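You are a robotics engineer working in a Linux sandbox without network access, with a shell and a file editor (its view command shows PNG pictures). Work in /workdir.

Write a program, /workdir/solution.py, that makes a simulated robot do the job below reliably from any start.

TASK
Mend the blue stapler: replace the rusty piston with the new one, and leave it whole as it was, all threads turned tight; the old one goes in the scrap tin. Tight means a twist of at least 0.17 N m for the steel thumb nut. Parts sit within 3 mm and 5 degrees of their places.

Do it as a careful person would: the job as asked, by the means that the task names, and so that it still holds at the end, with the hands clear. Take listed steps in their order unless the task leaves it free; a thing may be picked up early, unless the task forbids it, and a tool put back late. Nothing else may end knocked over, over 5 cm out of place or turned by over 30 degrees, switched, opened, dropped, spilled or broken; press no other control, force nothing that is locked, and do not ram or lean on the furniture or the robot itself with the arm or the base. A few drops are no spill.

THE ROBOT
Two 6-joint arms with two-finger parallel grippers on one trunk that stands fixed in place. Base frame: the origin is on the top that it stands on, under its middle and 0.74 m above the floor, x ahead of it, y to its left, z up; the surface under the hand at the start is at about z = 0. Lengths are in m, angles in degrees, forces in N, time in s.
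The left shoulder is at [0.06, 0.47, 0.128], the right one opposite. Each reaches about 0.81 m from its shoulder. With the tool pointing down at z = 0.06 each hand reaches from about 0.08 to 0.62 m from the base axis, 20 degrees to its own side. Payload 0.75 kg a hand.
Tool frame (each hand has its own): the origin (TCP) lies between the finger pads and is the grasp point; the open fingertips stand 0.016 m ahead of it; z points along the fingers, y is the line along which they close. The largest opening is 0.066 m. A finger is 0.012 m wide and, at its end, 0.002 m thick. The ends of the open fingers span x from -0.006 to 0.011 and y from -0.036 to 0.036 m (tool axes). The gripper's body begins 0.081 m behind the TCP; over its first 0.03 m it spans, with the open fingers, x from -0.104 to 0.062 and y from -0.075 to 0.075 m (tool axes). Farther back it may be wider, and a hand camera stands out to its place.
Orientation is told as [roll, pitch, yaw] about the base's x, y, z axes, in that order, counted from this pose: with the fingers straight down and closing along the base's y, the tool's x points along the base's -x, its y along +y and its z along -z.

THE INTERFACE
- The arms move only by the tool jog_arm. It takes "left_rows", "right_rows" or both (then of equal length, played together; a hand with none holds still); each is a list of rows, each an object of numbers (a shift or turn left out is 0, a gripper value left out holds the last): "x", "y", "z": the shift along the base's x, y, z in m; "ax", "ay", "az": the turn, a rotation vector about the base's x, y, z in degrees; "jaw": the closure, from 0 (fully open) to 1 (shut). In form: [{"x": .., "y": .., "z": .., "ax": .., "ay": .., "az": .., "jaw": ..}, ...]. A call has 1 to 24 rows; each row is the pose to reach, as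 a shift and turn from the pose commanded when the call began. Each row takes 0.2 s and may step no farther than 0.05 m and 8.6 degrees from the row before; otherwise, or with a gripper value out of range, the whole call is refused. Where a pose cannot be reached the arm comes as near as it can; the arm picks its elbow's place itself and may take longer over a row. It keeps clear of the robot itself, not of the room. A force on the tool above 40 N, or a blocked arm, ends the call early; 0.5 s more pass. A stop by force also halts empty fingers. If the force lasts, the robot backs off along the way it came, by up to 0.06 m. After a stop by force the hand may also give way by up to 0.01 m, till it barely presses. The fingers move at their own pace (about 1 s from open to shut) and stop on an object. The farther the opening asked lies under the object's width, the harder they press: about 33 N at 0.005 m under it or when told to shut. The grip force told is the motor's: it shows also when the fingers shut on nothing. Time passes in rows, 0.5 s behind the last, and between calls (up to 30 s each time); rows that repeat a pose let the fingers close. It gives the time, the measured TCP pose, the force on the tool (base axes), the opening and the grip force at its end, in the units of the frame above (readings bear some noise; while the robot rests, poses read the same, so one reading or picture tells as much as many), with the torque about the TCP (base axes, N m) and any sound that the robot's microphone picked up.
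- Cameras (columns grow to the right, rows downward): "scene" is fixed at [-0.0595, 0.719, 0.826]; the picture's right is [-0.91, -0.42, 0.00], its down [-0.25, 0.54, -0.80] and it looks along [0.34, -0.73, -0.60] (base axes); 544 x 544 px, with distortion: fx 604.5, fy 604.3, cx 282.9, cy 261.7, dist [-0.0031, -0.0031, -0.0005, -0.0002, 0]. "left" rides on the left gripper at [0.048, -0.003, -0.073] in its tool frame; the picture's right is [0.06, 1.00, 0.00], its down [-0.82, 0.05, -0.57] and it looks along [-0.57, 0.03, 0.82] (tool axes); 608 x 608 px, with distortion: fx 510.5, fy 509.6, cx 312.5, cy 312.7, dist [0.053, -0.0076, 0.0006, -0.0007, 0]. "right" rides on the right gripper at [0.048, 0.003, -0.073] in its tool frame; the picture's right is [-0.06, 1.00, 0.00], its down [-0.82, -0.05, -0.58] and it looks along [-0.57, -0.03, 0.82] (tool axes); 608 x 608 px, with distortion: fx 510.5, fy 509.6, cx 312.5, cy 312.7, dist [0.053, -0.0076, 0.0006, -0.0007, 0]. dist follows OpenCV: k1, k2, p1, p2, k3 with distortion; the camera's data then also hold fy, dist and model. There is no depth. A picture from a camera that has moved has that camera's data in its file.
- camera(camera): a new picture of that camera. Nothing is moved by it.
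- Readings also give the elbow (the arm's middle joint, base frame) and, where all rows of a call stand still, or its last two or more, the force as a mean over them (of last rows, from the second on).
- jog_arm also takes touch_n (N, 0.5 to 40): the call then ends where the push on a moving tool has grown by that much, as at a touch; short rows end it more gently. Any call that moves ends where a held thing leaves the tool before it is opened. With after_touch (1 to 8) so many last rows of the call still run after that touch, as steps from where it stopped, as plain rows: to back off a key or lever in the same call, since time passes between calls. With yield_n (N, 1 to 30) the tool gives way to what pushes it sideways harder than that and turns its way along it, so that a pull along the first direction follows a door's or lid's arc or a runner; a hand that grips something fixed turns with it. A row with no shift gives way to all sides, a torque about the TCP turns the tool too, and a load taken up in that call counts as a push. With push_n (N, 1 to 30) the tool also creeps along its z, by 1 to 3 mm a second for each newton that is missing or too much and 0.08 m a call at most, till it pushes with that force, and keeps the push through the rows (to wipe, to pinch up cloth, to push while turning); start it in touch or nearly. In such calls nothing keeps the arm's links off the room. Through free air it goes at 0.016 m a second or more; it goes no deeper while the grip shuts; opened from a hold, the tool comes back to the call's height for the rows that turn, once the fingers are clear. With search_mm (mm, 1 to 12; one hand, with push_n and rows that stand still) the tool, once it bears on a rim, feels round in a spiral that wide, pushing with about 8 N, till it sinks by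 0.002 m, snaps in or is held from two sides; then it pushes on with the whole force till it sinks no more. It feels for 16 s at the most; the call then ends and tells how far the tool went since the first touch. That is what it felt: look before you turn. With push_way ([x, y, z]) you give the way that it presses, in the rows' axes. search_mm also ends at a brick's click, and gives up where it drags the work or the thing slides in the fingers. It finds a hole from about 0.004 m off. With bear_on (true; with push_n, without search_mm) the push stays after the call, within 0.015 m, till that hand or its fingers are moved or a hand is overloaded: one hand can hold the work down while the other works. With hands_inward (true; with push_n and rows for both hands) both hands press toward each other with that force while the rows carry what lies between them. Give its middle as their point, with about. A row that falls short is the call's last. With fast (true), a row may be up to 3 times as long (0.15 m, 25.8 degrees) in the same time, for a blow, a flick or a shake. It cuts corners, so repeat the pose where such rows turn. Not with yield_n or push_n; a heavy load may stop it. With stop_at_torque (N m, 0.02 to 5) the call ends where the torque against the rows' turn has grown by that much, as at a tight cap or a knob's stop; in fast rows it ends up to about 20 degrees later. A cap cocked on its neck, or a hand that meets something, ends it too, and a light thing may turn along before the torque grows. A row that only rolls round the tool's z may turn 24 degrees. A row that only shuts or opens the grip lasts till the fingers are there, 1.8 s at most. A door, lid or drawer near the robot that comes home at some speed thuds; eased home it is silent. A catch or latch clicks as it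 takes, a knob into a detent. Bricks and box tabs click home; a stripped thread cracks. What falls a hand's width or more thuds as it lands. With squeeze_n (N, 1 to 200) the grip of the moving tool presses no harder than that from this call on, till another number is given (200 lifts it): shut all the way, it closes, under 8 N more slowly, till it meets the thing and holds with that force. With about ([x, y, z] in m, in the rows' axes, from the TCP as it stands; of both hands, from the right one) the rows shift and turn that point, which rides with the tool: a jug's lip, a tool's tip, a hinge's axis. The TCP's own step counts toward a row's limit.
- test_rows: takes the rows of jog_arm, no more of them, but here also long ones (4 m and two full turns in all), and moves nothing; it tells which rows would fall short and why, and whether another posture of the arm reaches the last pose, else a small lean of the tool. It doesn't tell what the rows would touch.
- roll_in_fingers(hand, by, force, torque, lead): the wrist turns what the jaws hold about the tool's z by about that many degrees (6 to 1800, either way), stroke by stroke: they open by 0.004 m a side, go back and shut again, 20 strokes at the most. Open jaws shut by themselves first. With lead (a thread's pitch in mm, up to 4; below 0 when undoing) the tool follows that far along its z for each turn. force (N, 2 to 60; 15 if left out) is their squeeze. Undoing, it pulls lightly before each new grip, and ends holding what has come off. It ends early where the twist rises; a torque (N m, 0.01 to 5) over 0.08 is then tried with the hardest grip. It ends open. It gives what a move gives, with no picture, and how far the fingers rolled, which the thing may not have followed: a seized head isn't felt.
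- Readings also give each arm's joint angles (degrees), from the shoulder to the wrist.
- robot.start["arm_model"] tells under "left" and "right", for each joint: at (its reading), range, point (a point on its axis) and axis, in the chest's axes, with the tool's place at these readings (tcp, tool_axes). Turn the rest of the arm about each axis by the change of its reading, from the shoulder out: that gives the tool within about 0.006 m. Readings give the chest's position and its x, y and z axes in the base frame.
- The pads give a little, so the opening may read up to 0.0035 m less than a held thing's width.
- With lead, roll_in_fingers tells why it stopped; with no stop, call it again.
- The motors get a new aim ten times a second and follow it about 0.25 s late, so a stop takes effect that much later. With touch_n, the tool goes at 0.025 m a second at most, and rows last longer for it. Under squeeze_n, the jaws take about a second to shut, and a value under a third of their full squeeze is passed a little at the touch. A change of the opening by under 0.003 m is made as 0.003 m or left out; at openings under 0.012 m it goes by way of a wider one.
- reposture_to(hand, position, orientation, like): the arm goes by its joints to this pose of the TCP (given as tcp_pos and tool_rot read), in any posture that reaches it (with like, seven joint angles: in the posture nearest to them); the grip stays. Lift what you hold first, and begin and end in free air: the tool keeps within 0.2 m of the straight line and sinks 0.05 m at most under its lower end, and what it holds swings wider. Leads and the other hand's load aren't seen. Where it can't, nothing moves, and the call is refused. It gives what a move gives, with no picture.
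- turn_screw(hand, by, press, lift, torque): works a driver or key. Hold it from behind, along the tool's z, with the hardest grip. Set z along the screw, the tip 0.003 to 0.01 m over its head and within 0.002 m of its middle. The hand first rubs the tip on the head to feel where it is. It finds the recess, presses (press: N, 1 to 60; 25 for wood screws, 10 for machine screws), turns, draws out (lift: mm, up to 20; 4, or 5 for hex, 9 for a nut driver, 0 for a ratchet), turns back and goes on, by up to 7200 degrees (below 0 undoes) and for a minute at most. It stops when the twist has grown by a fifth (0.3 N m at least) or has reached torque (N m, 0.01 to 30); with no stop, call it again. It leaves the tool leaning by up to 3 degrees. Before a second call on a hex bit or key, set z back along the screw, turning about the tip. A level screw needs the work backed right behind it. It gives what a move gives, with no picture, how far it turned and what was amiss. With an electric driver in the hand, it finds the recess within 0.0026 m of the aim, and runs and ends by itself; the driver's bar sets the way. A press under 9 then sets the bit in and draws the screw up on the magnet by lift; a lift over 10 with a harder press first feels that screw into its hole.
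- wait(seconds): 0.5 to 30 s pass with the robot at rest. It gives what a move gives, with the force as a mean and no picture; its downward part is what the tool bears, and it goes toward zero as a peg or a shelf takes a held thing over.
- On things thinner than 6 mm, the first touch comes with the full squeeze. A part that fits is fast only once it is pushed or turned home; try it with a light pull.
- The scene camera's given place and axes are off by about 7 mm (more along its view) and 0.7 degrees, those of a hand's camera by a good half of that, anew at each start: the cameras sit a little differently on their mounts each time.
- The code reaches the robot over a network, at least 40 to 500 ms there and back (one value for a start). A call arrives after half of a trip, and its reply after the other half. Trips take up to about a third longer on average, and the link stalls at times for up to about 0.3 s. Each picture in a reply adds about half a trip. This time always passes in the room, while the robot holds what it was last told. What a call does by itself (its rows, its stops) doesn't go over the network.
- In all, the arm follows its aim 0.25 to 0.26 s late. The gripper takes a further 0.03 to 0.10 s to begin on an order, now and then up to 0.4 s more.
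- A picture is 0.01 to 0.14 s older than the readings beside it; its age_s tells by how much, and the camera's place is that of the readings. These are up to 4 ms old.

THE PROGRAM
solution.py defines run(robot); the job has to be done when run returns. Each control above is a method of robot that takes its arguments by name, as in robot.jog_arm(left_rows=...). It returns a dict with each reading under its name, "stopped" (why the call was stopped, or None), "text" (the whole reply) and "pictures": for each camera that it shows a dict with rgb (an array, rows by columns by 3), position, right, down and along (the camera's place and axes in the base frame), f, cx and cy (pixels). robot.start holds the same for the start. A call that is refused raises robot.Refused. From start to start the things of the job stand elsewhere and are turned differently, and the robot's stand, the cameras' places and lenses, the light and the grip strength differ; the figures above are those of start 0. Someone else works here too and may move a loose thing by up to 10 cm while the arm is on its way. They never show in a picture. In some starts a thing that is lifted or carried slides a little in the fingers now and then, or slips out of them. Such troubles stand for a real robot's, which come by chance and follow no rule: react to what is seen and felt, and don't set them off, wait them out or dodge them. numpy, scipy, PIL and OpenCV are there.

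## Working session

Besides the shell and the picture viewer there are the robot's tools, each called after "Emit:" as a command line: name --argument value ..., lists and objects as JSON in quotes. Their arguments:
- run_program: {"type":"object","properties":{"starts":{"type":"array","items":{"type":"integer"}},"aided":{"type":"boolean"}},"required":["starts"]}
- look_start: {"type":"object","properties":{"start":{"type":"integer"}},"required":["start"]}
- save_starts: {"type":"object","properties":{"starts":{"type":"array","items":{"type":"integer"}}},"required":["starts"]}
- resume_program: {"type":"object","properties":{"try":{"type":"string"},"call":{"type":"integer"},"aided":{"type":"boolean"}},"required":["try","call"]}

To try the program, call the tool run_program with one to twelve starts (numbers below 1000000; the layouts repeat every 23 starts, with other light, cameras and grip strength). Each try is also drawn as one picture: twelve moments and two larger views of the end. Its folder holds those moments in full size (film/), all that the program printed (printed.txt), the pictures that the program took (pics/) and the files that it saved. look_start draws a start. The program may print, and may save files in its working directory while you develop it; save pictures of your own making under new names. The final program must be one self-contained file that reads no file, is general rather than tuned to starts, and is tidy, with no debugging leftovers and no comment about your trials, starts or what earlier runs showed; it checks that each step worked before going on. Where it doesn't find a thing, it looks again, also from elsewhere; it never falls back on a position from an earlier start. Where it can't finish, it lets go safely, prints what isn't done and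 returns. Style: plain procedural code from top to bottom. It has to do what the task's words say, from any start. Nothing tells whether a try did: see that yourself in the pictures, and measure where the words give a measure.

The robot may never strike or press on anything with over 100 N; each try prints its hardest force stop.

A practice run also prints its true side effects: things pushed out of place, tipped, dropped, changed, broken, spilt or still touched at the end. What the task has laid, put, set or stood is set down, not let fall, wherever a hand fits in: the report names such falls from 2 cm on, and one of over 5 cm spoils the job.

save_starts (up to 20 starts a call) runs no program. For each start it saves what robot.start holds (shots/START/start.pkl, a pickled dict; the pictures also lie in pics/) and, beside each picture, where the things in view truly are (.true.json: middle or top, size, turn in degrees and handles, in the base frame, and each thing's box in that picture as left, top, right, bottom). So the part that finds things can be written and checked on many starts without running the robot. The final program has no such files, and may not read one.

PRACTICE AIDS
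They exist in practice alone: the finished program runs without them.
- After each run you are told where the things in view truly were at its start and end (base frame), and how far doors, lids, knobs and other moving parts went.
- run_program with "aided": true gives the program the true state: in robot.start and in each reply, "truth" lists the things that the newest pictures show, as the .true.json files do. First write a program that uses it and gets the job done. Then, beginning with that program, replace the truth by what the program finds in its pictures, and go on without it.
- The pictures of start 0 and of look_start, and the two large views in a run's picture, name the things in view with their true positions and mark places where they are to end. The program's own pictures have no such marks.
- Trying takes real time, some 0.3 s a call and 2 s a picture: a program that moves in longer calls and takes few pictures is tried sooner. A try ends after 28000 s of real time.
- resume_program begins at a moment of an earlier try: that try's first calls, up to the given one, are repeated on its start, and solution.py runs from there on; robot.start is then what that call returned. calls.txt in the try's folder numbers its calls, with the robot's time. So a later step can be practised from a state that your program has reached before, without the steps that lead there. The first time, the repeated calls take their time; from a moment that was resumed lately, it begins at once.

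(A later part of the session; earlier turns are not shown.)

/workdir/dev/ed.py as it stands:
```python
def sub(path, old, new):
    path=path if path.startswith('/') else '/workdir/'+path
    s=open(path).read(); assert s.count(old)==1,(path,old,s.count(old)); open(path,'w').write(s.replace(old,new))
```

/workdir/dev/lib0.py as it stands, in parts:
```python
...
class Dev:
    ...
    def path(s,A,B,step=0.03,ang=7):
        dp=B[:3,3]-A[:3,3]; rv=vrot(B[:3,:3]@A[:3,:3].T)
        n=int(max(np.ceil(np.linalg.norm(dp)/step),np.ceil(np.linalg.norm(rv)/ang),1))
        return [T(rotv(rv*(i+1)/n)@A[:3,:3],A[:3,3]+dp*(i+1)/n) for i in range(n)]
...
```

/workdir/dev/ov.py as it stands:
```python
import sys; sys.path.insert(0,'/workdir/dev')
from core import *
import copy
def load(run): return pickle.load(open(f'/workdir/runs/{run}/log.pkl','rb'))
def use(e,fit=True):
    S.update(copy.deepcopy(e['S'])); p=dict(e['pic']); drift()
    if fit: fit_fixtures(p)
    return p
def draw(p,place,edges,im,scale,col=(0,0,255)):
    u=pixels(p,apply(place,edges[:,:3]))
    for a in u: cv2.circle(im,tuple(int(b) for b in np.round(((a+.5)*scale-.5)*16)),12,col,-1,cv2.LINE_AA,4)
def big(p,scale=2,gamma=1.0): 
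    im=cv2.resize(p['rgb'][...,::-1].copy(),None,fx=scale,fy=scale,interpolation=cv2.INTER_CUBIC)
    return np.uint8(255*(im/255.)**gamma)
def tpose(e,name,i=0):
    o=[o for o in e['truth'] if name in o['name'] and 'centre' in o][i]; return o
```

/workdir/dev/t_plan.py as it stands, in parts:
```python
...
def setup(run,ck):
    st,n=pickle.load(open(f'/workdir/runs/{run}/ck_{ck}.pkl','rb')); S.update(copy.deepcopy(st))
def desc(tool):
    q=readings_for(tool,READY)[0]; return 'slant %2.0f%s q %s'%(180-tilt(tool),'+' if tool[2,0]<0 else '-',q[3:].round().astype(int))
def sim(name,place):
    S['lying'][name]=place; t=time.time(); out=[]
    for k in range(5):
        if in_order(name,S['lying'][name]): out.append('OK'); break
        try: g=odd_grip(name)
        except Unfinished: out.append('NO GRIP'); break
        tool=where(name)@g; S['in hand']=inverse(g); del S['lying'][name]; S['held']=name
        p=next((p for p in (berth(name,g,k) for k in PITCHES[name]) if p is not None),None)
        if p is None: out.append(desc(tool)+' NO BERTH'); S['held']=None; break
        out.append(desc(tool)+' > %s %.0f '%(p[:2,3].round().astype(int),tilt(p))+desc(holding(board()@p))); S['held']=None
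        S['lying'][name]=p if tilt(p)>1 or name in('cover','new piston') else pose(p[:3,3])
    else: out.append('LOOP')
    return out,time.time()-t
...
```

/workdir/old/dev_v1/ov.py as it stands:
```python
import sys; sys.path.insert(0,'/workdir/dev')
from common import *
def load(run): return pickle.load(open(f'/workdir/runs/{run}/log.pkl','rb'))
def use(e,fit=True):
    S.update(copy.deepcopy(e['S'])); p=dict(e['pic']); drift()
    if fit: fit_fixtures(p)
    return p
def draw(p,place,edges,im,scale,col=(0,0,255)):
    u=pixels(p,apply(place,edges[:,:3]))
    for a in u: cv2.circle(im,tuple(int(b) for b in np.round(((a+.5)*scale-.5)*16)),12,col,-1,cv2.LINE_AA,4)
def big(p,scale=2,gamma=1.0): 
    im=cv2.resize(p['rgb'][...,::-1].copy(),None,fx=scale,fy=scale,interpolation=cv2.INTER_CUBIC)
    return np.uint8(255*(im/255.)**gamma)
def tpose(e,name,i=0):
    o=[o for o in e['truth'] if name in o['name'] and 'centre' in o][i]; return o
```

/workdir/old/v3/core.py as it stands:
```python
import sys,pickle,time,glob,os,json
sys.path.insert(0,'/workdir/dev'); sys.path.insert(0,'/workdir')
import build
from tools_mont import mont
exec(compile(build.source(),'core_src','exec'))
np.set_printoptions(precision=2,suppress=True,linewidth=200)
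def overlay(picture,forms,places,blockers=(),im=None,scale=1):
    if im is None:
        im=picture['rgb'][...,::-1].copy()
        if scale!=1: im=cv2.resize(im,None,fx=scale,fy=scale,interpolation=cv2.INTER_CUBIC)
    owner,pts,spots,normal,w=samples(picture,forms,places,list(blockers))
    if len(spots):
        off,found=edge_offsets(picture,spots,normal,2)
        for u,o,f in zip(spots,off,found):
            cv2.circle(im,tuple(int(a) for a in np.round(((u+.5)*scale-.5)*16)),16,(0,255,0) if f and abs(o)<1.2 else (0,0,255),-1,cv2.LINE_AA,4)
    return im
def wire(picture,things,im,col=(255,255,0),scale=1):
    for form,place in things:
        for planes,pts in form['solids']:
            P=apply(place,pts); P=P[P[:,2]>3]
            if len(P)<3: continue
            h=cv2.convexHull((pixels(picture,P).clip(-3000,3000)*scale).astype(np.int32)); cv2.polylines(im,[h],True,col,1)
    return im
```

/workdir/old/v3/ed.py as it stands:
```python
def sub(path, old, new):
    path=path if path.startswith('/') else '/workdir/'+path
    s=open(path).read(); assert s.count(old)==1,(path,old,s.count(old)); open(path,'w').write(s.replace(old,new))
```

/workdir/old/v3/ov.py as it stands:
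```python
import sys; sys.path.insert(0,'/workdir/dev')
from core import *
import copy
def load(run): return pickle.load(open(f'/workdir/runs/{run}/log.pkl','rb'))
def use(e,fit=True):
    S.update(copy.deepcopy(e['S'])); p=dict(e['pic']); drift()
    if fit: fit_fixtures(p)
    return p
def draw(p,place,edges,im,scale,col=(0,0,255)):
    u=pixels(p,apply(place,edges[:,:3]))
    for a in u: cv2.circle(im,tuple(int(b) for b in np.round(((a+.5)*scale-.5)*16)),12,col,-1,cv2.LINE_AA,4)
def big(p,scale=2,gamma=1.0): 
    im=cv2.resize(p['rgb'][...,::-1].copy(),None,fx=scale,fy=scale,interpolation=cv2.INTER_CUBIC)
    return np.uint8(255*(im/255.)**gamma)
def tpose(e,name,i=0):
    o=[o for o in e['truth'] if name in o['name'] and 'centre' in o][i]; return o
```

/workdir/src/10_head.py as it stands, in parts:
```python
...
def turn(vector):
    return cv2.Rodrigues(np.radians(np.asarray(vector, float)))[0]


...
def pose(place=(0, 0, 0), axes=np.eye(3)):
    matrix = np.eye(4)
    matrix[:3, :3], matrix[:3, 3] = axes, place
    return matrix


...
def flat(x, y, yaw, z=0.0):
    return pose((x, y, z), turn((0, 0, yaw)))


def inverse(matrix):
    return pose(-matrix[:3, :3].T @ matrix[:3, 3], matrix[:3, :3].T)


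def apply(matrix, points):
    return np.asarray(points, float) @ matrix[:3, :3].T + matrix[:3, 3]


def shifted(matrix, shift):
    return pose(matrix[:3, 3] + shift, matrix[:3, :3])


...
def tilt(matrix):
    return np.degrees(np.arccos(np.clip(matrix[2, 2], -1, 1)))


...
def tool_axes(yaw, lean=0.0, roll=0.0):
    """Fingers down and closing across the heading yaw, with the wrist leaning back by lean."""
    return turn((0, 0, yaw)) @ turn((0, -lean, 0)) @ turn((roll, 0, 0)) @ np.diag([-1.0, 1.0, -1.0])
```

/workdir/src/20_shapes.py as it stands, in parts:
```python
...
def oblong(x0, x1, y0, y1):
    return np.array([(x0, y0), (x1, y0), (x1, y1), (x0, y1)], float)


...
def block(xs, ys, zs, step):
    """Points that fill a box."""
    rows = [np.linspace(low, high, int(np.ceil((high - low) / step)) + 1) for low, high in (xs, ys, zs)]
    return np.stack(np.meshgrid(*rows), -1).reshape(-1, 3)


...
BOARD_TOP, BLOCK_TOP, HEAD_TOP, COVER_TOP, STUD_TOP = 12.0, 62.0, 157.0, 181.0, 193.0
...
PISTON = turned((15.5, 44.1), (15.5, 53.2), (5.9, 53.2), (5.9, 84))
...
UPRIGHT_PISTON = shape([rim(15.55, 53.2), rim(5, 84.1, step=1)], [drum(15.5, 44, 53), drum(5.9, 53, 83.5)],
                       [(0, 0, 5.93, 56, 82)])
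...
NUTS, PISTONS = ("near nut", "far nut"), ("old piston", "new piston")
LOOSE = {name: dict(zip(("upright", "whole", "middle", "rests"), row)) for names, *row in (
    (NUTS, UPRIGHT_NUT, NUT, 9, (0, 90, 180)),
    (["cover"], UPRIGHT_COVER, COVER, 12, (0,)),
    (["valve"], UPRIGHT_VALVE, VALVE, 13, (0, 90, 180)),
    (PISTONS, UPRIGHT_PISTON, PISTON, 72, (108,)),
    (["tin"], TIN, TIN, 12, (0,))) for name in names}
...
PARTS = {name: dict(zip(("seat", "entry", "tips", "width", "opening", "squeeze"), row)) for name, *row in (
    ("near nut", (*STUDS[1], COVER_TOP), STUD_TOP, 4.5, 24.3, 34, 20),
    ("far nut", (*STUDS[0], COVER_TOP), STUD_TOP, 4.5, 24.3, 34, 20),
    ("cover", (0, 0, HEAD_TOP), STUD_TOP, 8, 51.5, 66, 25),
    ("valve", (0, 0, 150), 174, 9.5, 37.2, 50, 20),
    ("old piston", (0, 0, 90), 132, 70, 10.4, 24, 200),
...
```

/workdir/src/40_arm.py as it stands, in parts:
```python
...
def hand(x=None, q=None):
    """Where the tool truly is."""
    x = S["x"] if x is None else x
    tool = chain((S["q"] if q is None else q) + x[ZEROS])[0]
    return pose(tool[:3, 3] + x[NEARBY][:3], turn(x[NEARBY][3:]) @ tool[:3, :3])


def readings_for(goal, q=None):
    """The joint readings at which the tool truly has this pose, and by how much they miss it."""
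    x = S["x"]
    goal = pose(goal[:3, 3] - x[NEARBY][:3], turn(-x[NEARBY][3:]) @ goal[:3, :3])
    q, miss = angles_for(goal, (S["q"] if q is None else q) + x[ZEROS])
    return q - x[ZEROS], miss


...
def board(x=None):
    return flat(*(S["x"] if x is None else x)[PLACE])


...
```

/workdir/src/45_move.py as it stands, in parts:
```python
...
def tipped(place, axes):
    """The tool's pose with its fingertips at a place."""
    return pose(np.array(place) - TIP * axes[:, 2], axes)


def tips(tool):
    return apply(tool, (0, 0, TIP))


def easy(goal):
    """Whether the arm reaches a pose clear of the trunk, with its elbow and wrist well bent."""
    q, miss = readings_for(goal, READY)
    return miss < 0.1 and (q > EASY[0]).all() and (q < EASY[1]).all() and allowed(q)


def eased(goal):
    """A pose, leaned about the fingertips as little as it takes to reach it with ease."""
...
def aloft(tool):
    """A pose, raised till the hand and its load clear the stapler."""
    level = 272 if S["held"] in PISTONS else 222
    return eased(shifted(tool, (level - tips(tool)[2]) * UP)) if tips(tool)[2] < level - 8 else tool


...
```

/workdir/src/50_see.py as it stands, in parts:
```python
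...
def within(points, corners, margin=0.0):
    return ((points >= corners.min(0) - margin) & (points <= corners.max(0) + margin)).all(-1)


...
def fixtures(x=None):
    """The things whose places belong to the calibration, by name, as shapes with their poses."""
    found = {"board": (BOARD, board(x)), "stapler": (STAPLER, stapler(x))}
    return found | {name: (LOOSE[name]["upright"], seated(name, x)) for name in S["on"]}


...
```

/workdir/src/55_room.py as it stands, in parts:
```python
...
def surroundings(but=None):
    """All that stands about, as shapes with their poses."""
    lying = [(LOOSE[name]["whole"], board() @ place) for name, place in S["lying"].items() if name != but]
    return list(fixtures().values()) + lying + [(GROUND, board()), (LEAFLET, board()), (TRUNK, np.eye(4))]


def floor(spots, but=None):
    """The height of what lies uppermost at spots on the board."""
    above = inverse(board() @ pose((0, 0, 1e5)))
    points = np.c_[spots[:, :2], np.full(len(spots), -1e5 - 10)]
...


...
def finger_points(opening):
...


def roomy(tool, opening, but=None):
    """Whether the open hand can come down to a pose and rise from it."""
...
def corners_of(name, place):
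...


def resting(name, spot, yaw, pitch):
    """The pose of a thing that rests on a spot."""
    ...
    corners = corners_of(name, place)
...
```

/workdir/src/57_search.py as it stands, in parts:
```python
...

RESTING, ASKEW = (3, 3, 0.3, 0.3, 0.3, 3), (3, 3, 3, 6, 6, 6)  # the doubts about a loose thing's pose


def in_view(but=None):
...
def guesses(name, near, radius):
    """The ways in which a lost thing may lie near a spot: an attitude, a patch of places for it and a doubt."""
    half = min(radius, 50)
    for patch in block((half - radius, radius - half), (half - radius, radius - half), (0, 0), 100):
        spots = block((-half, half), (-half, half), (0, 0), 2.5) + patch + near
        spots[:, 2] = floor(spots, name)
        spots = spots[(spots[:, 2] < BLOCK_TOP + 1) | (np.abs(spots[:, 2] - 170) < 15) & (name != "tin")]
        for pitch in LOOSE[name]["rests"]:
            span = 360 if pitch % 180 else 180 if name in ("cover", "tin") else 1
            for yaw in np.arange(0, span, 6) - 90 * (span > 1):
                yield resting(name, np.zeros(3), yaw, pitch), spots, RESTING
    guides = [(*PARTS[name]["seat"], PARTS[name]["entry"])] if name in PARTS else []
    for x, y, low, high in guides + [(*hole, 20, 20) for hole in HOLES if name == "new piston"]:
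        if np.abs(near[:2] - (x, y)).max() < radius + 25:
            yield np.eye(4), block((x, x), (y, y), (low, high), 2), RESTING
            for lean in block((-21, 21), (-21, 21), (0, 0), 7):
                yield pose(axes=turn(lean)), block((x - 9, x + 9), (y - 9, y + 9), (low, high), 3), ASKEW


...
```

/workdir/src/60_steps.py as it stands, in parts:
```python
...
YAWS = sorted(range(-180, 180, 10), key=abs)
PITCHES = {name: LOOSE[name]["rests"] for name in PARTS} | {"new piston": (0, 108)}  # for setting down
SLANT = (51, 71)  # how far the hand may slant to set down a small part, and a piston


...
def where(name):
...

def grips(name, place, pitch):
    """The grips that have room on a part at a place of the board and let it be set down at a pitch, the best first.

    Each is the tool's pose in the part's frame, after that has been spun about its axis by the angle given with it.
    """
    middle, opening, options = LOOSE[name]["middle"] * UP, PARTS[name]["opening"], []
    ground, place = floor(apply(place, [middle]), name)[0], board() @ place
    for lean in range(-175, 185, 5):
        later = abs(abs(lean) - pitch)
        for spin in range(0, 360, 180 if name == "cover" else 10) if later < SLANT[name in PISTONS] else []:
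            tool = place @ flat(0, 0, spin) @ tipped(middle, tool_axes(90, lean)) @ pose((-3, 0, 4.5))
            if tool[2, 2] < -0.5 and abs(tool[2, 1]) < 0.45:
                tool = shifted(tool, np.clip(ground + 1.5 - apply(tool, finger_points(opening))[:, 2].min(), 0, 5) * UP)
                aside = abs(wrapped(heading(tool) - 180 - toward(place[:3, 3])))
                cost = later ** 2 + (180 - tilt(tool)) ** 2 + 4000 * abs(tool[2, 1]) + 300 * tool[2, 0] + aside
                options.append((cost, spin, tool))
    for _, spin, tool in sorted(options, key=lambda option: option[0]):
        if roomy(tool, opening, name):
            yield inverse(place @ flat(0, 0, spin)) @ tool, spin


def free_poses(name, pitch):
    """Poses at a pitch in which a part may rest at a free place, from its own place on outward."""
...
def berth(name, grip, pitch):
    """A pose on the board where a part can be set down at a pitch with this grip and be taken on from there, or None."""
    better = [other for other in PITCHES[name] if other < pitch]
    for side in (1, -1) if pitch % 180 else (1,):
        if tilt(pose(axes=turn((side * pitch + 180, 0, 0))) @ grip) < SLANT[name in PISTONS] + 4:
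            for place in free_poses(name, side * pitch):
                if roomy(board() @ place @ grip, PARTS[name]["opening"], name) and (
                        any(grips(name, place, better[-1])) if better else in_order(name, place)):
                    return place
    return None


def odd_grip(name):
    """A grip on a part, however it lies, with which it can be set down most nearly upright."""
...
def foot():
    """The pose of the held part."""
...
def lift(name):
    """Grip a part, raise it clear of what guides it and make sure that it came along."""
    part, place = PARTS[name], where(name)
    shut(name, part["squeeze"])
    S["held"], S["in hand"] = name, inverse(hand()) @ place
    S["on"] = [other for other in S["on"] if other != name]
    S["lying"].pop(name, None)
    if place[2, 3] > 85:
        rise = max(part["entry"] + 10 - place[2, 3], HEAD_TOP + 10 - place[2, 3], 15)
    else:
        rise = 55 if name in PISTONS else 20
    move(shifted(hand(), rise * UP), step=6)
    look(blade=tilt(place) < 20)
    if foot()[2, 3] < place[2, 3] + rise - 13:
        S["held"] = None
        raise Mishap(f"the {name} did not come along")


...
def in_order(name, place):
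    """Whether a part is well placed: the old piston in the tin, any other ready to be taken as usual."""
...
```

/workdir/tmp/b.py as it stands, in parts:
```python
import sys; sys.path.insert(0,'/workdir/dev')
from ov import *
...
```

View /workdir/tmp/a.png

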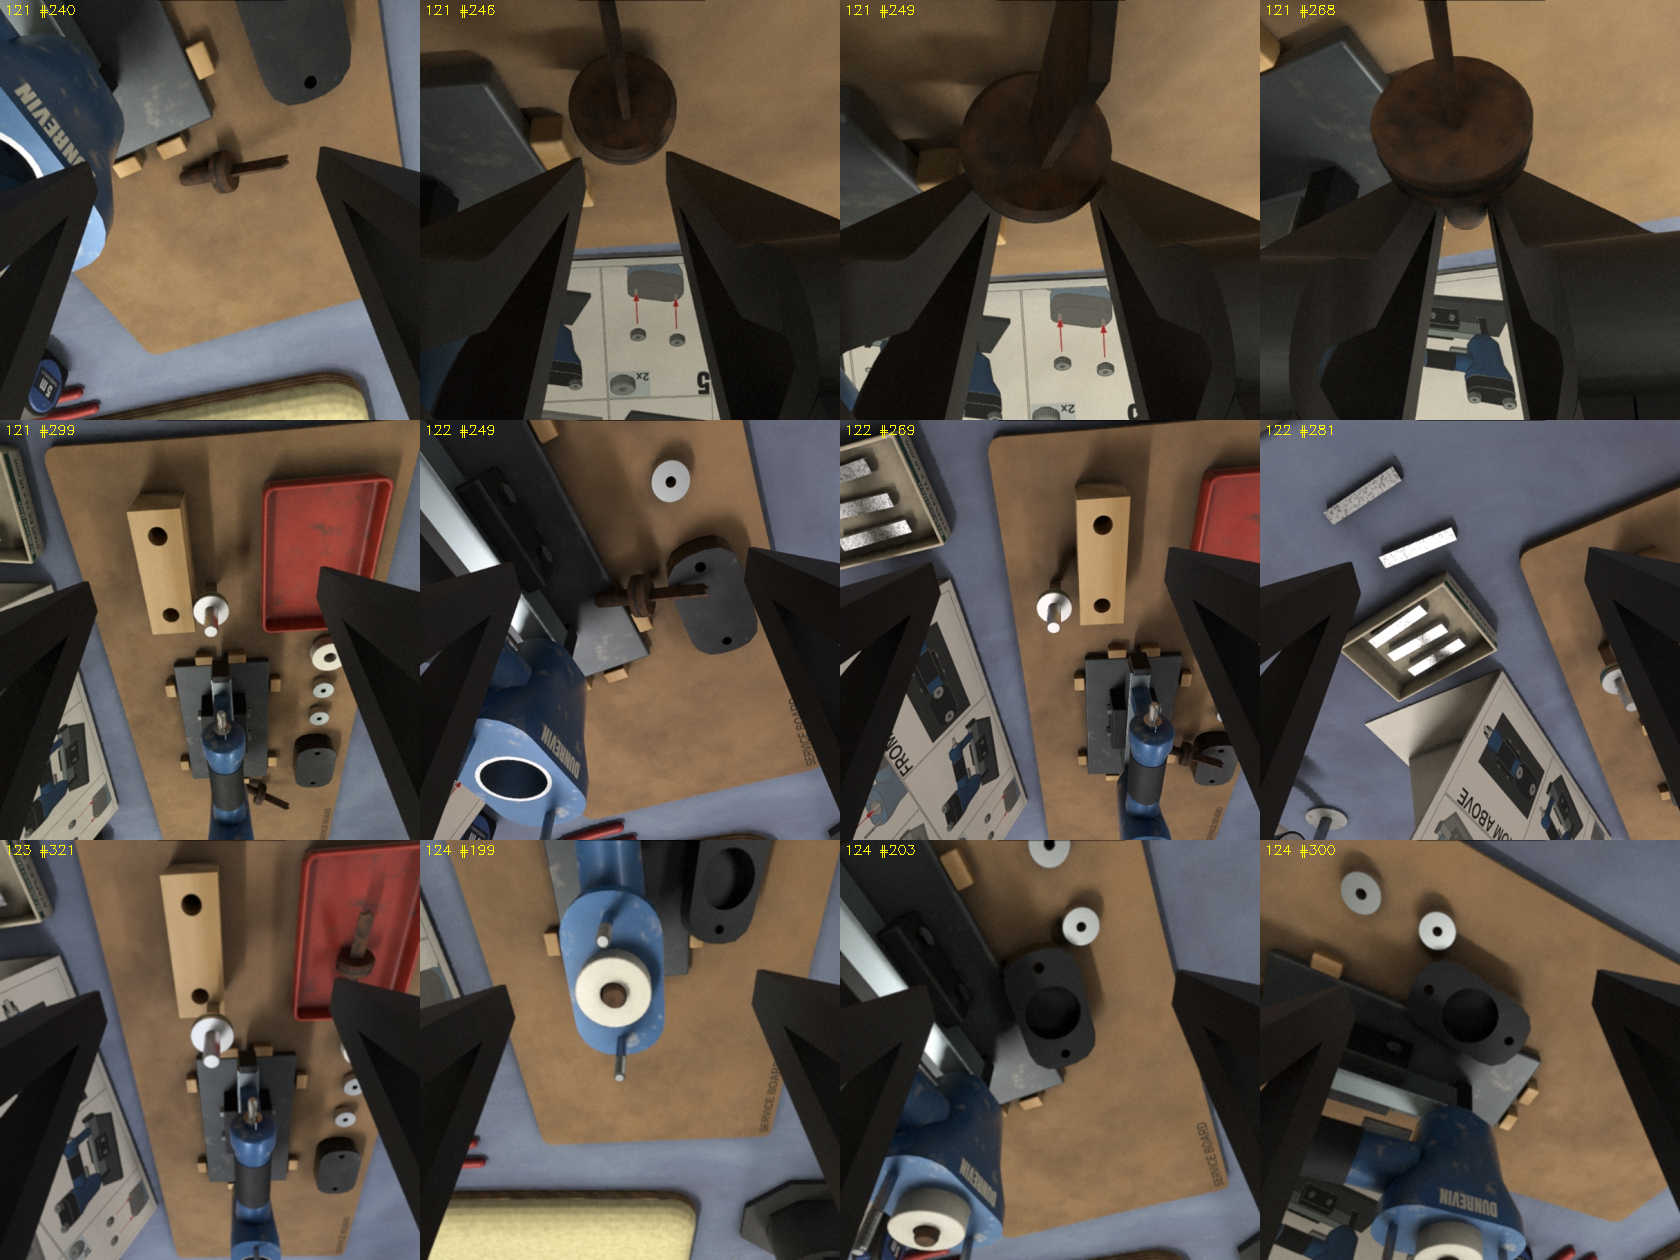

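```bash
cd /workdir; grep -n -B6 -A8 "#362 t661   Mishap" runs/035_start121/trace.txt | cut -c1-200; tail -8 runs/035_start121/trace.txt | cut -c1-200; cat > tmp/c.py <<'E'
import sys; sys.path.insert(0,'/workdir/dev')
from t_plan import *
import glob
print(sorted(glob.glob('runs/035_start121/ck*')))
setup('035_start121','n369' if glob.glob('runs/035_start121/ck_n369*') else 'n368')
print(S['q'],tips(hand()),{k:v[:3,3].round() for k,v in S['lying'].items()})
name='new piston'
try:
    g=odd_grip(name); tool=where(name)@g; print(readings_for(tool,READY)); t=eased(shifted(tool,-35*tool[:3,2])); print('ok'); aloft(hand()); print('ok'); aloft(t); print('ok')
except Exception as e: print(repr(e))
E
python3 tmp/c.py
```

```text
347-#362 t661     finds new piston [-319. -448.   15.] 24 2 board [-369.  -432.8   31.5] tilt 108 axis -18 base-mid [  -2. -477.   16.]; board [-364.3 -418.3   31.5] tilt 108 axis -18 base-mid [   2. 
348-      T w piston [ 324 -292   54] y-91.0 t0;
349-#362 t661    < search new piston   tips [-226.5 -469.7  241. ] lean [ 1.6 -5.4] w 65.8 F [0.4, 0.1, 1.0]
350-#362 t661    > odd_grip new piston
351-#362 t661    < odd_grip new piston  tips [-226.5 -469.7  241. ] lean [ 1.6 -5.4] w 65.8 F [0.4, 0.1, 1.0]
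352-#362 t661    > come_to new piston 
353:#362 t661   Mishap: a place is out of reach.
354-#362 t661   > let_go 
355-#363 t666   < let_go   tips [-226.5 -469.7  240.8] lean [ 1.6 -5.4] w 65.8 F [0.4, -0.5, 0.8]
356-#363 t666   > set_in_order new piston
357-#363 t666    > odd_grip new piston
358-#363 t666    < odd_grip new piston  tips [-226.5 -469.7  240.8] lean [ 1.6 -5.4] w 65.8 F [0.4, -0.5, 0.8]
359-#363 t666    > come_to new piston 
360-#363 t666   Mishap: a place is out of reach.
361-#363 t666   > let_go 
#368 t673   Mishap: a place is out of reach.
CHECKPOINT n368 368
#368 t673  > achieve withdraw hand
#368 t673   > let_go 
#369 t674   < let_go   tips [-226.5 -469.6  240.6] lean [ 1.6 -5.4] w 65.8 F [0.3, -0.1, 0.8]
CHECKPOINT n371 371
#371 t679  Not done: take off the old piston.
#371 t679  Not done: put on the new piston.
['runs/035_start121/ck_n170.pkl', 'runs/035_start121/ck_n192.pkl', 'runs/035_start121/ck_n214.pkl', 'runs/035_start121/ck_n27.pkl', 'runs/035_start121/ck_n278.pkl', 'runs/035_start121/ck_n368.pkl', 'runs/035_start121/ck_n371.pkl', 'runs/035_start121/ck_n97.pkl', 'runs/035_start121/ck_sab231.pkl', 'runs/035_start121/ck_sab294.pkl']
[ -16.96  -61.13  125.2    -4.16  115.06 -108.39] [ 101.68 -500.88  240.55] {'tin': array([ -95., -285.,   12.]), 'near nut': array([-119., -119.,   12.]), 'far nut': array([-119.,  -69.,   12.]), 'cover': array([-120.,   20.,   12.]), 'valve': array([-119., -174.,   12.]), 'old piston': array([-88., 104.,  44.]), 'new piston': array([-369., -433.,   32.])}
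(array([-13.98, -12.66, 168.11,  -5.82,  70.72,   9.9 ]), np.float64(0.00013913263161439139))
ok
ok
Mishap('a place is out of reach')
```

```bash
cd /workdir; cat > tmp/e.py <<'E'
import sys; sys.path.insert(0,'dev')
from ed import sub
sub('src/20_shapes.py','(PISTONS, UPRIGHT_PISTON, PISTON, 72, (108,)),','(PISTONS, UPRIGHT_PISTON, PISTON, 72, (0, 108)),')
sub('src/60_steps.py','''PITCHES = {name: LOOSE[name]["rests"] for name in PARTS} | {"new piston": (0, 108)}  # for setting down''',
 '''PITCHES = {name: LOOSE[name]["rests"] for name in PARTS} | {"old piston": (108,)}  # for setting down''')
sub('src/57_search.py','''# the doubts about a loose thing's pose
''','''# the doubts about a loose thing's pose
WORKPLACE = oblong(-240, 150, -400, 300)  # the board and the bare table round it
''')
sub('src/57_search.py','''        spots[:, 2] = floor(spots, name)
        spots = spots[(spots[:, 2] < BLOCK_TOP + 1) | (np.abs(spots[:, 2] - 170) < 15) & (name != "tin")]
''','''        spots[:, 2] = floor(spots, name)
        level = (spots[:, 2] < BLOCK_TOP + 1) | (np.abs(spots[:, 2] - 170) < 15) & (name != "tin")
        spots = spots[level & within(spots[:, :2], WORKPLACE)]
''')
sub('src/60_steps.py','''        if roomy(tool, opening, name):
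            yield''','''        if gap(apply(tool, finger_points(opening)), [(LOOSE[name]["whole"], place)]) > 2 and roomy(tool, opening, name):
            yield''')
sub('src/60_steps.py','''    if foot()[2, 3] < place[2, 3] + rise - 13:''','''    if (foot() - place)[2] @ (0, 0, part["tips"], 1) < rise - 13:''')
E
python3 tmp/e.py; cd dev; timeout 280 python3 t_plan.py 3 14 'new piston,old piston' & cd /workdir/dev; timeout 280 python3 t_plan.py 4 12 'near nut,valve,cover' > ../tmp/m0.txt; wait; cat ../tmp/m0.txt
```

```text
101 old piston [-210  110    0] yaw -67 pitch 108 0s NO GRIP
105 new piston [-81 -33  12] yaw 0 pitch 0 0s slant  5+ q [-3 67 14] > [  40 -259] 0 slant  5+ q [  3  66 -64] | OK
101 new piston [ -98 -239   16] yaw 0 pitch 0 0s OK
105 old piston [-115    3   36] yaw 0 pitch 0 0s slant 11+ q [  3  66 -25] NO BERTH
101 new piston [-195   64    0] yaw -7 pitch 108 17s slant 13+ q [ 17  55 -10] > [-120  171] 108 slant  8+ q [  6  67 -12] | slant 38- q [ 40  21 135] > [  40 -259] 0 slant 70+ q [-90  65 151] | OK
105 new piston [-128   91   12] yaw 0 pitch 0 0s OK
101 new piston [-122  109   12] yaw 103 pitch 108 20s slant  3- q [ 6 91 63] > [-85 150] 108 slant  3- q [   1   78 -126] | slant 43+ q [-50  22 104] > [  40 -259] 0 slant 70- q [65 90 44] | OK
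105 new piston [-202 -113    0] yaw -149 pitch 108 1s slant 43+ q [-11 102 143] > [  40 -259] 0 slant 70- q [59 91 46] | OK
101 new piston [-192 -140    0] yaw 0 pitch 0 0s OK
105 new piston [-87 107  12] yaw -103 pitch 108 8s slant  3- q [ -5  88 -92] > [-82 124] 108 slant  3- q [  -5   78 -123] | slant 43+ q [-58  26 109] > [  40 -259] 0 slant 70- q [59 91 46] | OK
101 old piston [-196  -48    0] yaw 0 pitch 0 0s slant  2+ q [ 4 64 -5] NO BERTH
105 new piston [-197 -187    0] yaw 0 pitch 0 0s OK
101 new piston [-189 -146    0] yaw 0 pitch 0 0s OK
105 new piston [-82 120  12] yaw 0 pitch 0 1s slant 10+ q [-2 85  0] > [  40 -259] 0 slant 10+ q [  8  63 -69] | OK
101 cover [-96 114  12] yaw -47 pitch 0 0s OK
105 cover [-122   11   12] yaw 159 pitch 0 1s slant  0- q [-2 68  1] > [-120   20] 0 slant  0- q [ -2  69 -20] | OK
101 near nut [-191  -66    0] yaw -2 pitch 90 1s NO GRIP
105 cover [-139    0   12] yaw -9 pitch 0 0s OK
101 valve [-70  77  12] yaw 0 pitch 0 1s slant  5- q [  1  88 -25] > [-120 -175] 0 slant  5- q [  1  57 -21] | OK
105 near nut [-103 -234   16] yaw 149 pitch 90 1s NO GRIP
101 near nut [ -91 -148   12] yaw -45 pitch 90 6s slant 10+ q [ 0 42 23] > [-122 -113] 90 slant 10+ q [ 13  44 -39] | slant 45- q [89 37 54] > [-120 -120] 0 slant 45+ q [-23  92 154] | OK
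105 near nut [-69 -91  12] yaw -0 pitch 90 1s NO GRIP
101 near nut [ -79 -104   12] yaw 0 pitch 180 139s slant 10+ q [-8 51 78] > [-120 -120] 180 slant 10+ q [ 11  42 -27] | slant  0- q [ 4 53  0] > [-120 -120] 180 slant  0- q [  4  53 -19] | slant  0- q [ 4 53  0] > [-120 -120] 180 slant  0- q [  4  53 -19] | slant  0- q [ 4 53  0] > [-120 -120] 180 slant  0- q [  4  53 -19] | slant  0- q [ 4 53  0] > [-120 -120] 180 slant  0- q [  4  53 -19] | LOOP
105 valve [-200    9    0] yaw 0 pitch 0 0s OK
101 valve [-201 -167    0] yaw 0 pitch 180 1s slant 40+ q [  42   67 -138] > [-124 -165] 90 slant 50- q [-20  95 -19] | slant 45+ q [  71   49 -127] > [-120 -175] 0 slant 45- q [-23  86 -24] | OK
105 near nut [-154  -72   12] yaw 0 pitch 0 0s slant  0- q [-2 57 10] > [-120 -120] 0 slant  0- q [ -2  54 -28] | OK
```

```bash
cd /workdir; cat > tmp/c.py <<'E'
import sys; sys.path.insert(0,'/workdir/dev')
from t_plan import *
setup('026_start101','s3'); name='near nut'
print({k:v[:3,3].round() for k,v in S['lying'].items()},S['on'])
S['lying'].pop(name)
p=resting(name,np.array([-120,-120,12.]),0,180); S['lying'][name]=p
t=time.time()
for k,(g,spin) in zip(range(12),grips(name,p,90)):
    tool=board()@p@flat(0,0,spin)@g; print(desc(tool),spin,'lean in part',tilt(g), g[:3,0].round(2),berth(name,g,90) is not None,time.time()-t)
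print('---')
p=resting(name,np.array([-191,-66,0.]),-2,90); place=board()@p
things=surroundings(name); names=list(fixtures())+[n for n in S['lying'] if n!=name]+['ground','leaflet','trunk']
for lean in (-90,90,-60,60):
  for spin in range(0,360,10):
    tool = place @ flat(0, 0, spin) @ tipped(9*UP, tool_axes(90, lean)) @ pose((-3, 0, 4.5))
    if tool[2, 2] < -0.5 and abs(tool[2, 1]) < 0.45:
        f=[(gap(apply(shifted(tool,sh),finger_points(34)),[t]),n) for t,n in zip(things,names) for sh in [r*UP-b*tool[:3,2] for b in (0,35) for r in (0,25,60,110)]]
        b=[(gap(apply(shifted(tool,sh),BODY_POINTS),[t]),n) for t,n in zip(things,names) for sh in [r*UP-b*tool[:3,2] for b in (0,35) for r in (0,25,60,110)]]
        print(lean,spin,easy(tool),readings_for(tool,READY)[0].round(),'%.1f %s'%min(f),'%.1f %s'%min(b),gap(apply(tool, finger_points(34)), [(NUT, place)]))
E
timeout 570 python3 tmp/c.py
```

```text
{'tin': array([ -95., -285.,   12.]), 'new piston': array([  40., -259.,   20.]), 'near nut': array([-118., -120.,   12.]), 'far nut': array([-119.,  -70.,   12.]), 'cover': array([-120.,   20.,   12.]), 'valve': array([-118., -174.,   12.])} ['old piston']
slant 45+ q [-23  92 154] 150 lean in part 45.00000000000001 [0.   0.71 0.71] False 5.926087379455566
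slant 40+ q [-21  88 153] 150 lean in part 40.000000000000014 [0.   0.77 0.64] False 9.749528884887695
slant 45- q [-22  92 -25] 330 lean in part 45.00000000000001 [ 0.    0.71 -0.71] False 15.488914012908936
slant 40- q [-20  88 -26] 330 lean in part 40.000000000000014 [ 0.    0.77 -0.64] False 20.573193073272705
slant 40- q [80 33 66] 170 lean in part 40.000000000000014 [ 0.    0.77 -0.64] False 25.39470338821411
---
-90 0 True [ 78.  15. 111.   4.  55.  -4.] -0.0 ground 31.1 trunk 2.9986091799999937
-90 10 False [ 83.  15. 112.  -9.  54.   9.] 0.9 ground 15.0 trunk 3.138548939633166
-90 20 False [ 89.  16. 113. -21.  55.  22.] 1.6 ground -4.8 trunk 2.959991167442963
-90 340 True [ 67.  19. 107.  25.  63. -26.] -2.6 ground 27.9 cover 2.9599911674429453
-90 350 True [ 72.  17. 109.  15.  58. -16.] -0.3 ground 44.2 trunk 3.1385489396331447
90 160 True [ 67.  19. 109.  25.  62. 153.] -2.5 ground 27.9 cover 2.929560907442969
90 170 False [ 72.  16. 111.  15.  57. 163.] -0.3 ground 39.6 cover 3.152745556566865
90 180 False [ 78.  14. 112.   4.  54. 175.] -0.0 ground 29.0 trunk 2.9681789199999837
90 190 False [ 83.  14. 113.  -9.  53. 189.] 0.8 ground 11.7 trunk 3.1527455565668774
90 200 False [ 89.  15. 114. -21.  55. 202.] 1.6 ground 1.5 trunk 2.9295609074429745
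-60 0 False [ 74.   3. 135.  32.  14. -34.] -0.4 ground 27.9 ground 3.004745486403559
-60 10 False [ 81.   3. 137. -28.  12.  26.] 0.5 ground 28.8 ground 2.990692199665034
-60 20 False [ 88.   4. 137. -65.  20.  63.] -0.4 ground 29.3 trunk 2.909175079458697
-60 340 True [ 62.   8. 132.  64.  34. -65.] -4.1 ground 7.5 valve 2.9091750794587092
-60 350 True [ 68.   5. 134.  55.  23. -57.] -2.2 ground 17.7 valve 2.9906921996650375
60 160 True [ 62.   8. 133.  66.  34. 113.] -4.6 ground 10.2 valve 2.886754895024268
60 170 True [ 68.   5. 135.  58.  23. 121.] -2.5 ground 16.7 tin 3.049038105676658
60 180 False [ 74.   3. 137.  35.  13. 143.] -0.6 ground 22.7 tin 2.9733479681997874
60 190 False [ 81.   3. 138. -31.  11. 208.] 0.5 ground 30.3 tin 3.049038105676658
60 200 False [ 87.   4. 139. -69.  19. 246.] -0.2 ground 35.7 ground 2.886754895024243
```

```bash
cd /workdir; cat > dev/t_nat.py <<'E'
from t_plan import *
rng=np.random.default_rng(int(sys.argv[1])); bad=0
for k in range(int(sys.argv[2])):
    run=['026_start101','026_start105'][k%2]; setup(run,'s3')
    name=sys.argv[3]
    for other in {'near nut':['near nut','far nut','cover','valve'],'far nut':['far nut','cover','valve'],'valve':['valve']}[name]:
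        S['lying'].pop(other,None)
        if other!=name and other not in S['on']: S['on'].append(other)
    if name in S['on']: S['on'].remove(name)
    while True:
        spot=np.r_[np.array(PARKING[name])+rng.normal(size=2)*(45,20),0]; spot[2]=floor(spot[None])[0]
        pitch=rng.choice([0,90,180,180]); yaw=rng.uniform(-180,180) if pitch%180 else 0
        p=resting(name,spot,yaw,pitch); c=corners_of(name,p)
        if spot[2]<22 and np.ptp(floor(block(*zip(c.min(0)[:2],c.max(0)[:2]),(0,0),3)))<1: break
    out,t=sim(name,p); bad+=out[-1]!='OK'
    if out[-1]!='OK' or t>25: print(run[-3:],name,spot.round().astype(int),'yaw %.0f pitch %d'%(yaw,pitch),'%.0fs'%t,' | '.join(out)[:200],flush=True)
    print('.',end='',flush=True)
print('bad',bad,'of',k+1)
E
cd dev; (timeout 560 python3 t_nat.py 1 50 'far nut' > ../tmp/m0.txt 2>&1 &); timeout 560 python3 t_nat.py 2 40 'valve'; sleep 5; echo; cat ../tmp/m0.txt
```

```text
..101 valve [-145 -155   12] yaw -126 pitch 90 33s slant  0+ q [  4  53 -71] > [-120 -185] 90 slant  0- q [  4  53 -23] | slant  0- q [  4  53 -23] > [-120 -185] 90 slant  0- q [  4  53 -23] | slant  0- q [  4  53 -23] > [-120 -185] 90 slant  0- q [  
..101 valve [-124 -164   12] yaw 66 pitch 90 36s slant  0- q [ 4 53 91] > [-120 -185] 90 slant  0- q [  4  53 -23] | slant  0- q [  4  53 -23] > [-120 -185] 90 slant  0- q [  4  53 -23] | slant  0- q [  4  53 -23] > [-120 -185] 90 slant  0- q [  4  
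..................101 valve [ -76 -194   12] yaw 0 pitch 180 4s NO GRIP
....101 valve [ -87 -159   12] yaw 17 pitch 90 61s slant 14- q [-13  56 -24] > [-120 -165] 90 slant 10- q [ -1  63 -18] | slant  0- q [  4  53 -24] > [-120 -165] 90 slant  0- q [  4  53 -24] | slant  0- q [  4  53 -24] > [-120 -165] 90 slant  0- q [  
..........101 valve [-131 -156   12] yaw -74 pitch 90 61s slant  0- q [ 4 53 53] > [-120 -165] 90 slant  0- q [  4  53 -24] | slant  0- q [  4  53 -24] > [-120 -165] 90 slant  0- q [  4  53 -24] | slant  0- q [  4  53 -24] > [-120 -165] 90 slant  0- q [  4  
....bad 5 of 40

..................................................bad 0 of 50
```

```bash
cd /workdir; cat > tmp/c.py <<'E'
import sys; sys.path.insert(0,'/workdir/dev')
from t_plan import *
setup('026_start101','s3'); name='valve'
S['lying'].pop(name)
for yaw in (0,):
  p=resting(name,np.array([-120,-175,12.]),yaw,90); S['lying'][name]=p
  t=time.time()
  for k,(g,spin) in zip(range(14),grips(name,p,0)):
    tool=board()@p@flat(0,0,spin)@g; print(desc(tool),spin,'lean in part',180-tilt(g), g[:3,0].round(2),berth(name,g,0) is not None,time.time()-t)
    if k==0: g0=g
things=surroundings(name); names=list(fixtures())+[n for n in S['lying'] if n!=name]+['ground','leaflet','trunk']
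for spot in ((-120,-175),(-120,110),(-120,150),(95,-300)):
  for yaw in range(-180,180,20):
    tool=board()@flat(*spot,yaw,12)@g0
    f=[(gap(apply(shifted(tool,sh),finger_points(50)),[t]),n) for t,n in zip(things,names) for sh in [r*UP-b*tool[:3,2] for b in (0,35) for r in (0,25,60,110)]]
    b=[(gap(apply(shifted(tool,sh),BODY_POINTS),[t]),n) for t,n in zip(things,names) for sh in [r*UP-b*tool[:3,2] for b in (0,35) for r in (0,25,60,110)]]
    if min(f)[0]>-5 and min(b)[0]>-5: print(spot,yaw,easy(tool),readings_for(tool,READY)[0].round(),'%.1f %s'%min(f),'%.1f %s'%min(b), in_order(name,flat(*spot,0,12)))
E
timeout 570 python3 tmp/c.py
```

```text
slant 40+ q [  79   31 -109] 0 lean in part 50.0 [-0.   -0.64  0.77] False 3.294175863265991
slant 40- q [80 31 68] 180 lean in part 50.0 [-0.   -0.64 -0.77] False 6.9773266315460205
slant 41+ q [  72   41 -101] 350 lean in part 50.0 [-0.   -0.64  0.77] False 10.338810682296753
slant 41- q [73 41 76] 170 lean in part 50.0 [-0.   -0.64 -0.77] False 14.19231390953064
(-120, -175) -180 False [ 33.  -3. 157. 104.  41.  38.] 0.0 tin -1.6 tin True
(-120, -175) -160 True [ 27.   4. 147.  78.  53.  42.] -1.6 tin -1.4 tin True
(-120, -175) 20 True [ 77.  30. 102. -20.  94. -19.] 4.5 near nut -0.2 ground True
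(-120, -175) 60 False [ 89.  19. 122. -40.  76. -30.] -0.3 near nut 2.4 trunk True
(-120, -175) 80 False [ 92.  12. 133. -52.  65. -32.] 2.9 tin 11.8 ground True
(-120, -175) 100 False [ 93.   5. 145. -68.  54. -33.] -1.8 tin 11.8 ground True
(-120, -175) 120 False [ 88.  -2. 156. -92.  42. -29.] -1.5 tin 11.8 ground True
(-120, -175) 140 False [  73.   -8.  164. -136.   30.  -15.] -2.0 tin 11.8 ground True
(-120, -175) 160 False [ 50.  -8. 164. 152.  29.  21.] -1.6 tin -1.2 tin True
(-120, 110) -180 False [ 68.  27. 106. 100.  16.  74.] 2.0 cover -1.9 cover True
(-120, 110) -80 False [ 61.  74.  15.  44. 120.  66.] 6.3 ground -0.2 ground True
(-120, 110) -60 False [ 64.  75.  13.  31. 131.  47.] 6.3 ground -0.2 ground True
(-120, 110) -40 False [ 68.  75.  14.  17. 138.  27.] 6.3 ground -0.2 ground True
(-120, 110) -20 False [ 73.  74.  14.   7. 140.   9.] 6.3 ground -0.2 ground True
(-120, 110) 0 False [ 77.  74.  15.  -4. 139.  -7.] 6.3 ground -0.2 ground True
(-120, 110) 20 False [ 82.  74.  16. -15. 135. -25.] 6.3 ground -0.2 ground True
(-120, 110) 40 False [ 86.  73.  17. -29. 126. -45.] 6.3 ground 11.8 ground True
(-120, 110) 60 False [ 89.  71.  21. -40. 112. -62.] 6.3 ground 11.8 ground True
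(-120, 110) 80 False [ 91.  58.  47. -45.  90. -67.] 6.3 ground 4.5 trunk True
(-120, 110) 160 False [ 76.  27. 108.  57.  -6. 136.] -3.9 cover -0.2 ground True
(-120, 150) -100 False [ 60.  72.  18.  50. 105.  81.] 6.3 ground -0.2 ground False
(-120, 150) -80 False [ 62.  75.  12.  42. 119.  67.] 6.3 ground -0.2 ground False
(-120, 150) -60 False [ 65.  75.  12.  30. 129.  47.] 6.3 ground -0.2 ground False
(-120, 150) -40 False [ 69.  75.  12.  17. 136.  28.] 6.3 ground -0.2 ground False
(-120, 150) -20 False [ 73.  75.  12.   7. 139.  11.] 6.3 ground -0.2 ground False
(-120, 150) 0 False [ 78.  74.  13.  -3. 139.  -6.] 6.3 ground 10.4 ground False
(-120, 150) 20 False [ 82.  74.  14. -13. 135. -23.] 6.3 ground 1.7 ground False
(-120, 150) 40 False [ 86.  74.  15. -26. 127. -43.] 6.3 ground 11.8 ground False
(-120, 150) 60 False [ 89.  73.  17. -38. 114. -62.] 6.3 ground 11.8 ground False
(-120, 150) 80 False [ 91.  66.  30. -44.  95. -72.] 6.3 ground 11.8 ground False
(-120, 150) 160 False [ 77.  32.  97. 100.  -6.  94.] 5.4 cover -3.9 cover False
```

```bash
cd /workdir; cat > tmp/e.py <<'E'
import sys; sys.path.insert(0,'dev')
from ed import sub
f='src/60_steps.py'
sub(f,'''SLANT = (51, 71)  # how far the hand may slant to set down a small part, and a piston
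''','')
sub(f,'''def grips(name, place, pitch):
''','''def sides(name, grip, pitch):
    """A pitch, taken either way, as far as a part can rest so without the hand that grips it meeting the ground."""
    return [signed for signed in ((pitch, -pitch) if pitch % 180 else (pitch,))
            if apply(resting(name, np.zeros(3), 0, signed) @ grip, BODY_POINTS)[:, 2].min() > 5]


def grips(name, place, pitch):
''')
sub(f,'''        later = abs(abs(lean) - pitch)
        for spin in range(0, 360, 180 if name == "cover" else 10) if later < SLANT[name in PISTONS] else []:
''','''        later = abs(abs(lean) - pitch)
        for spin in range(0, 360, 180 if name == "cover" else 10) if later < 71 else []:
''')
sub(f,'''        if gap(apply(tool, finger_points(opening)), [(LOOSE[name]["whole"], place)]) > 2 and roomy(tool, opening, name):
            yield inverse(place @ flat(0, 0, spin)) @ tool, spin
''','''        grip = inverse(place @ flat(0, 0, spin)) @ tool
        around = gap(apply(tool, finger_points(opening)), [(LOOSE[name]["whole"], place)]) > 2
        if around and sides(name, grip, pitch) and roomy(tool, opening, name):
            yield grip, spin
''')
sub(f,'''    for side in (1, -1) if pitch % 180 else (1,):
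        if tilt(pose(axes=turn((side * pitch + 180, 0, 0))) @ grip) < SLANT[name in PISTONS] + 4:
            for place in free_poses(name, side * pitch):
                if roomy(board() @ place @ grip, PARTS[name]["opening"], name) and (
                        any(grips(name, place, better[-1])) if better else in_order(name, place)):
                    return place
''','''    for signed in sides(name, grip, pitch):
        for place in free_poses(name, signed):
            if roomy(board() @ place @ grip, PARTS[name]["opening"], name) and (
                    any(grips(name, place, better[-1])) if better else in_order(name, place)):
                return place
''')
E
python3 tmp/e.py; cd dev; (timeout 570 python3 t_nat.py 1 40 'far nut' > ../tmp/m0.txt 2>&1; timeout 200 python3 t_plan.py 3 14 'new piston,old piston' >> ../tmp/m0.txt 2>&1 ) & cd /workdir/dev; timeout 560 python3 t_nat.py 2 40 'valve'; wait; echo; cat ../tmp/m0.txt
```

```text
..101 valve [-145 -155   12] yaw -126 pitch 90 34s slant  0+ q [  4  53 -71] > [-120 -185] 90 slant  0- q [  4  53 -23] | slant  0- q [  4  53 -23] > [-120 -185] 90 slant  0- q [  4  53 -23] | slant  0- q [  4  53 -23] > [-120 -185] 90 slant  0- q [  
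..101 valve [-124 -164   12] yaw 66 pitch 90 34s slant  0- q [ 4 53 91] > [-120 -185] 90 slant  0- q [  4  53 -23] | slant  0- q [  4  53 -23] > [-120 -185] 90 slant  0- q [  4  53 -23] | slant  0- q [  4  53 -23] > [-120 -185] 90 slant  0- q [  4  
..................101 valve [ -76 -194   12] yaw 0 pitch 180 3s NO GRIP
....101 valve [ -87 -159   12] yaw 17 pitch 90 33s slant 14- q [-13  56 -24] > [-120 -165] 90 slant 10- q [ -1  63 -18] | slant  0- q [  4  53 -24] > [-120 -165] 90 slant  0- q [  4  53 -24] | slant  0- q [  4  53 -24] > [-120 -165] 90 slant  0- q [  
..........101 valve [-131 -156   12] yaw -74 pitch 90 31s slant  0- q [ 4 53 53] > [-120 -165] 90 slant  0- q [  4  53 -24] | slant  0- q [  4  53 -24] > [-120 -165] 90 slant  0- q [  4  53 -24] | slant  0- q [  4  53 -24] > [-120 -165] 90 slant  0- q [  4  
....bad 5 of 40

........................................bad 0 of 40
101 old piston [-210  110    0] yaw -67 pitch 108 0s NO GRIP
105 new piston [-81 -33  12] yaw 0 pitch 0 0s slant  5+ q [-3 67 14] > [  40 -259] 0 slant  5+ q [  3  66 -64] | OK
101 new piston [ -98 -239   16] yaw 0 pitch 0 0s OK
105 old piston [-115    3   36] yaw 0 pitch 0 0s slant 11+ q [  3  66 -25] NO BERTH
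101 new piston [-195   64    0] yaw -7 pitch 108 18s slant 13+ q [ 17  55 -10] > [-120  171] 108 slant  8+ q [  6  67 -12] | slant 38- q [ 40  21 135] > [  40 -259] 0 slant 70+ q [-90  65 151] | OK
105 new piston [-128   91   12] yaw 0 pitch 0 0s OK
101 new piston [-122  109   12] yaw 103 pitch 108 20s slant  3- q [ 6 91 63] > [-85 150] 108 slant  3- q [   1   78 -126] | slant 43+ q [-50  22 104] > [  40 -259] 0 slant 70- q [65 90 44] | OK
105 new piston [-202 -113    0] yaw -149 pitch 108 1s slant 43+ q [-11 102 143] > [  40 -259] 0 slant 70- q [59 91 46] | OK
101 new piston [-192 -140    0] yaw 0 pitch 0 0s OK
105 new piston [-87 107  12] yaw -103 pitch 108 8s slant  3- q [ -5  88 -92] > [-82 124] 108 slant  3- q [  -5   78 -123] | slant 43+ q [-58  26 109] > [  40 -259] 0 slant 70- q [59 91 46] | OK
101 old piston [-196  -48    0] yaw 0 pitch 0 0s slant  2+ q [ 4 64 -5] NO BERTH
105 new piston [-197 -187    0] yaw 0 pitch 0 0s OK
101 new piston [-189 -146    0] yaw 0 pitch 0 0s OK
105 new piston [-82 120  12] yaw 0 pitch 0 1s slant 10+ q [-2 85  0] > [  40 -259] 0 slant 10+ q [  8  63 -69] | OK
```

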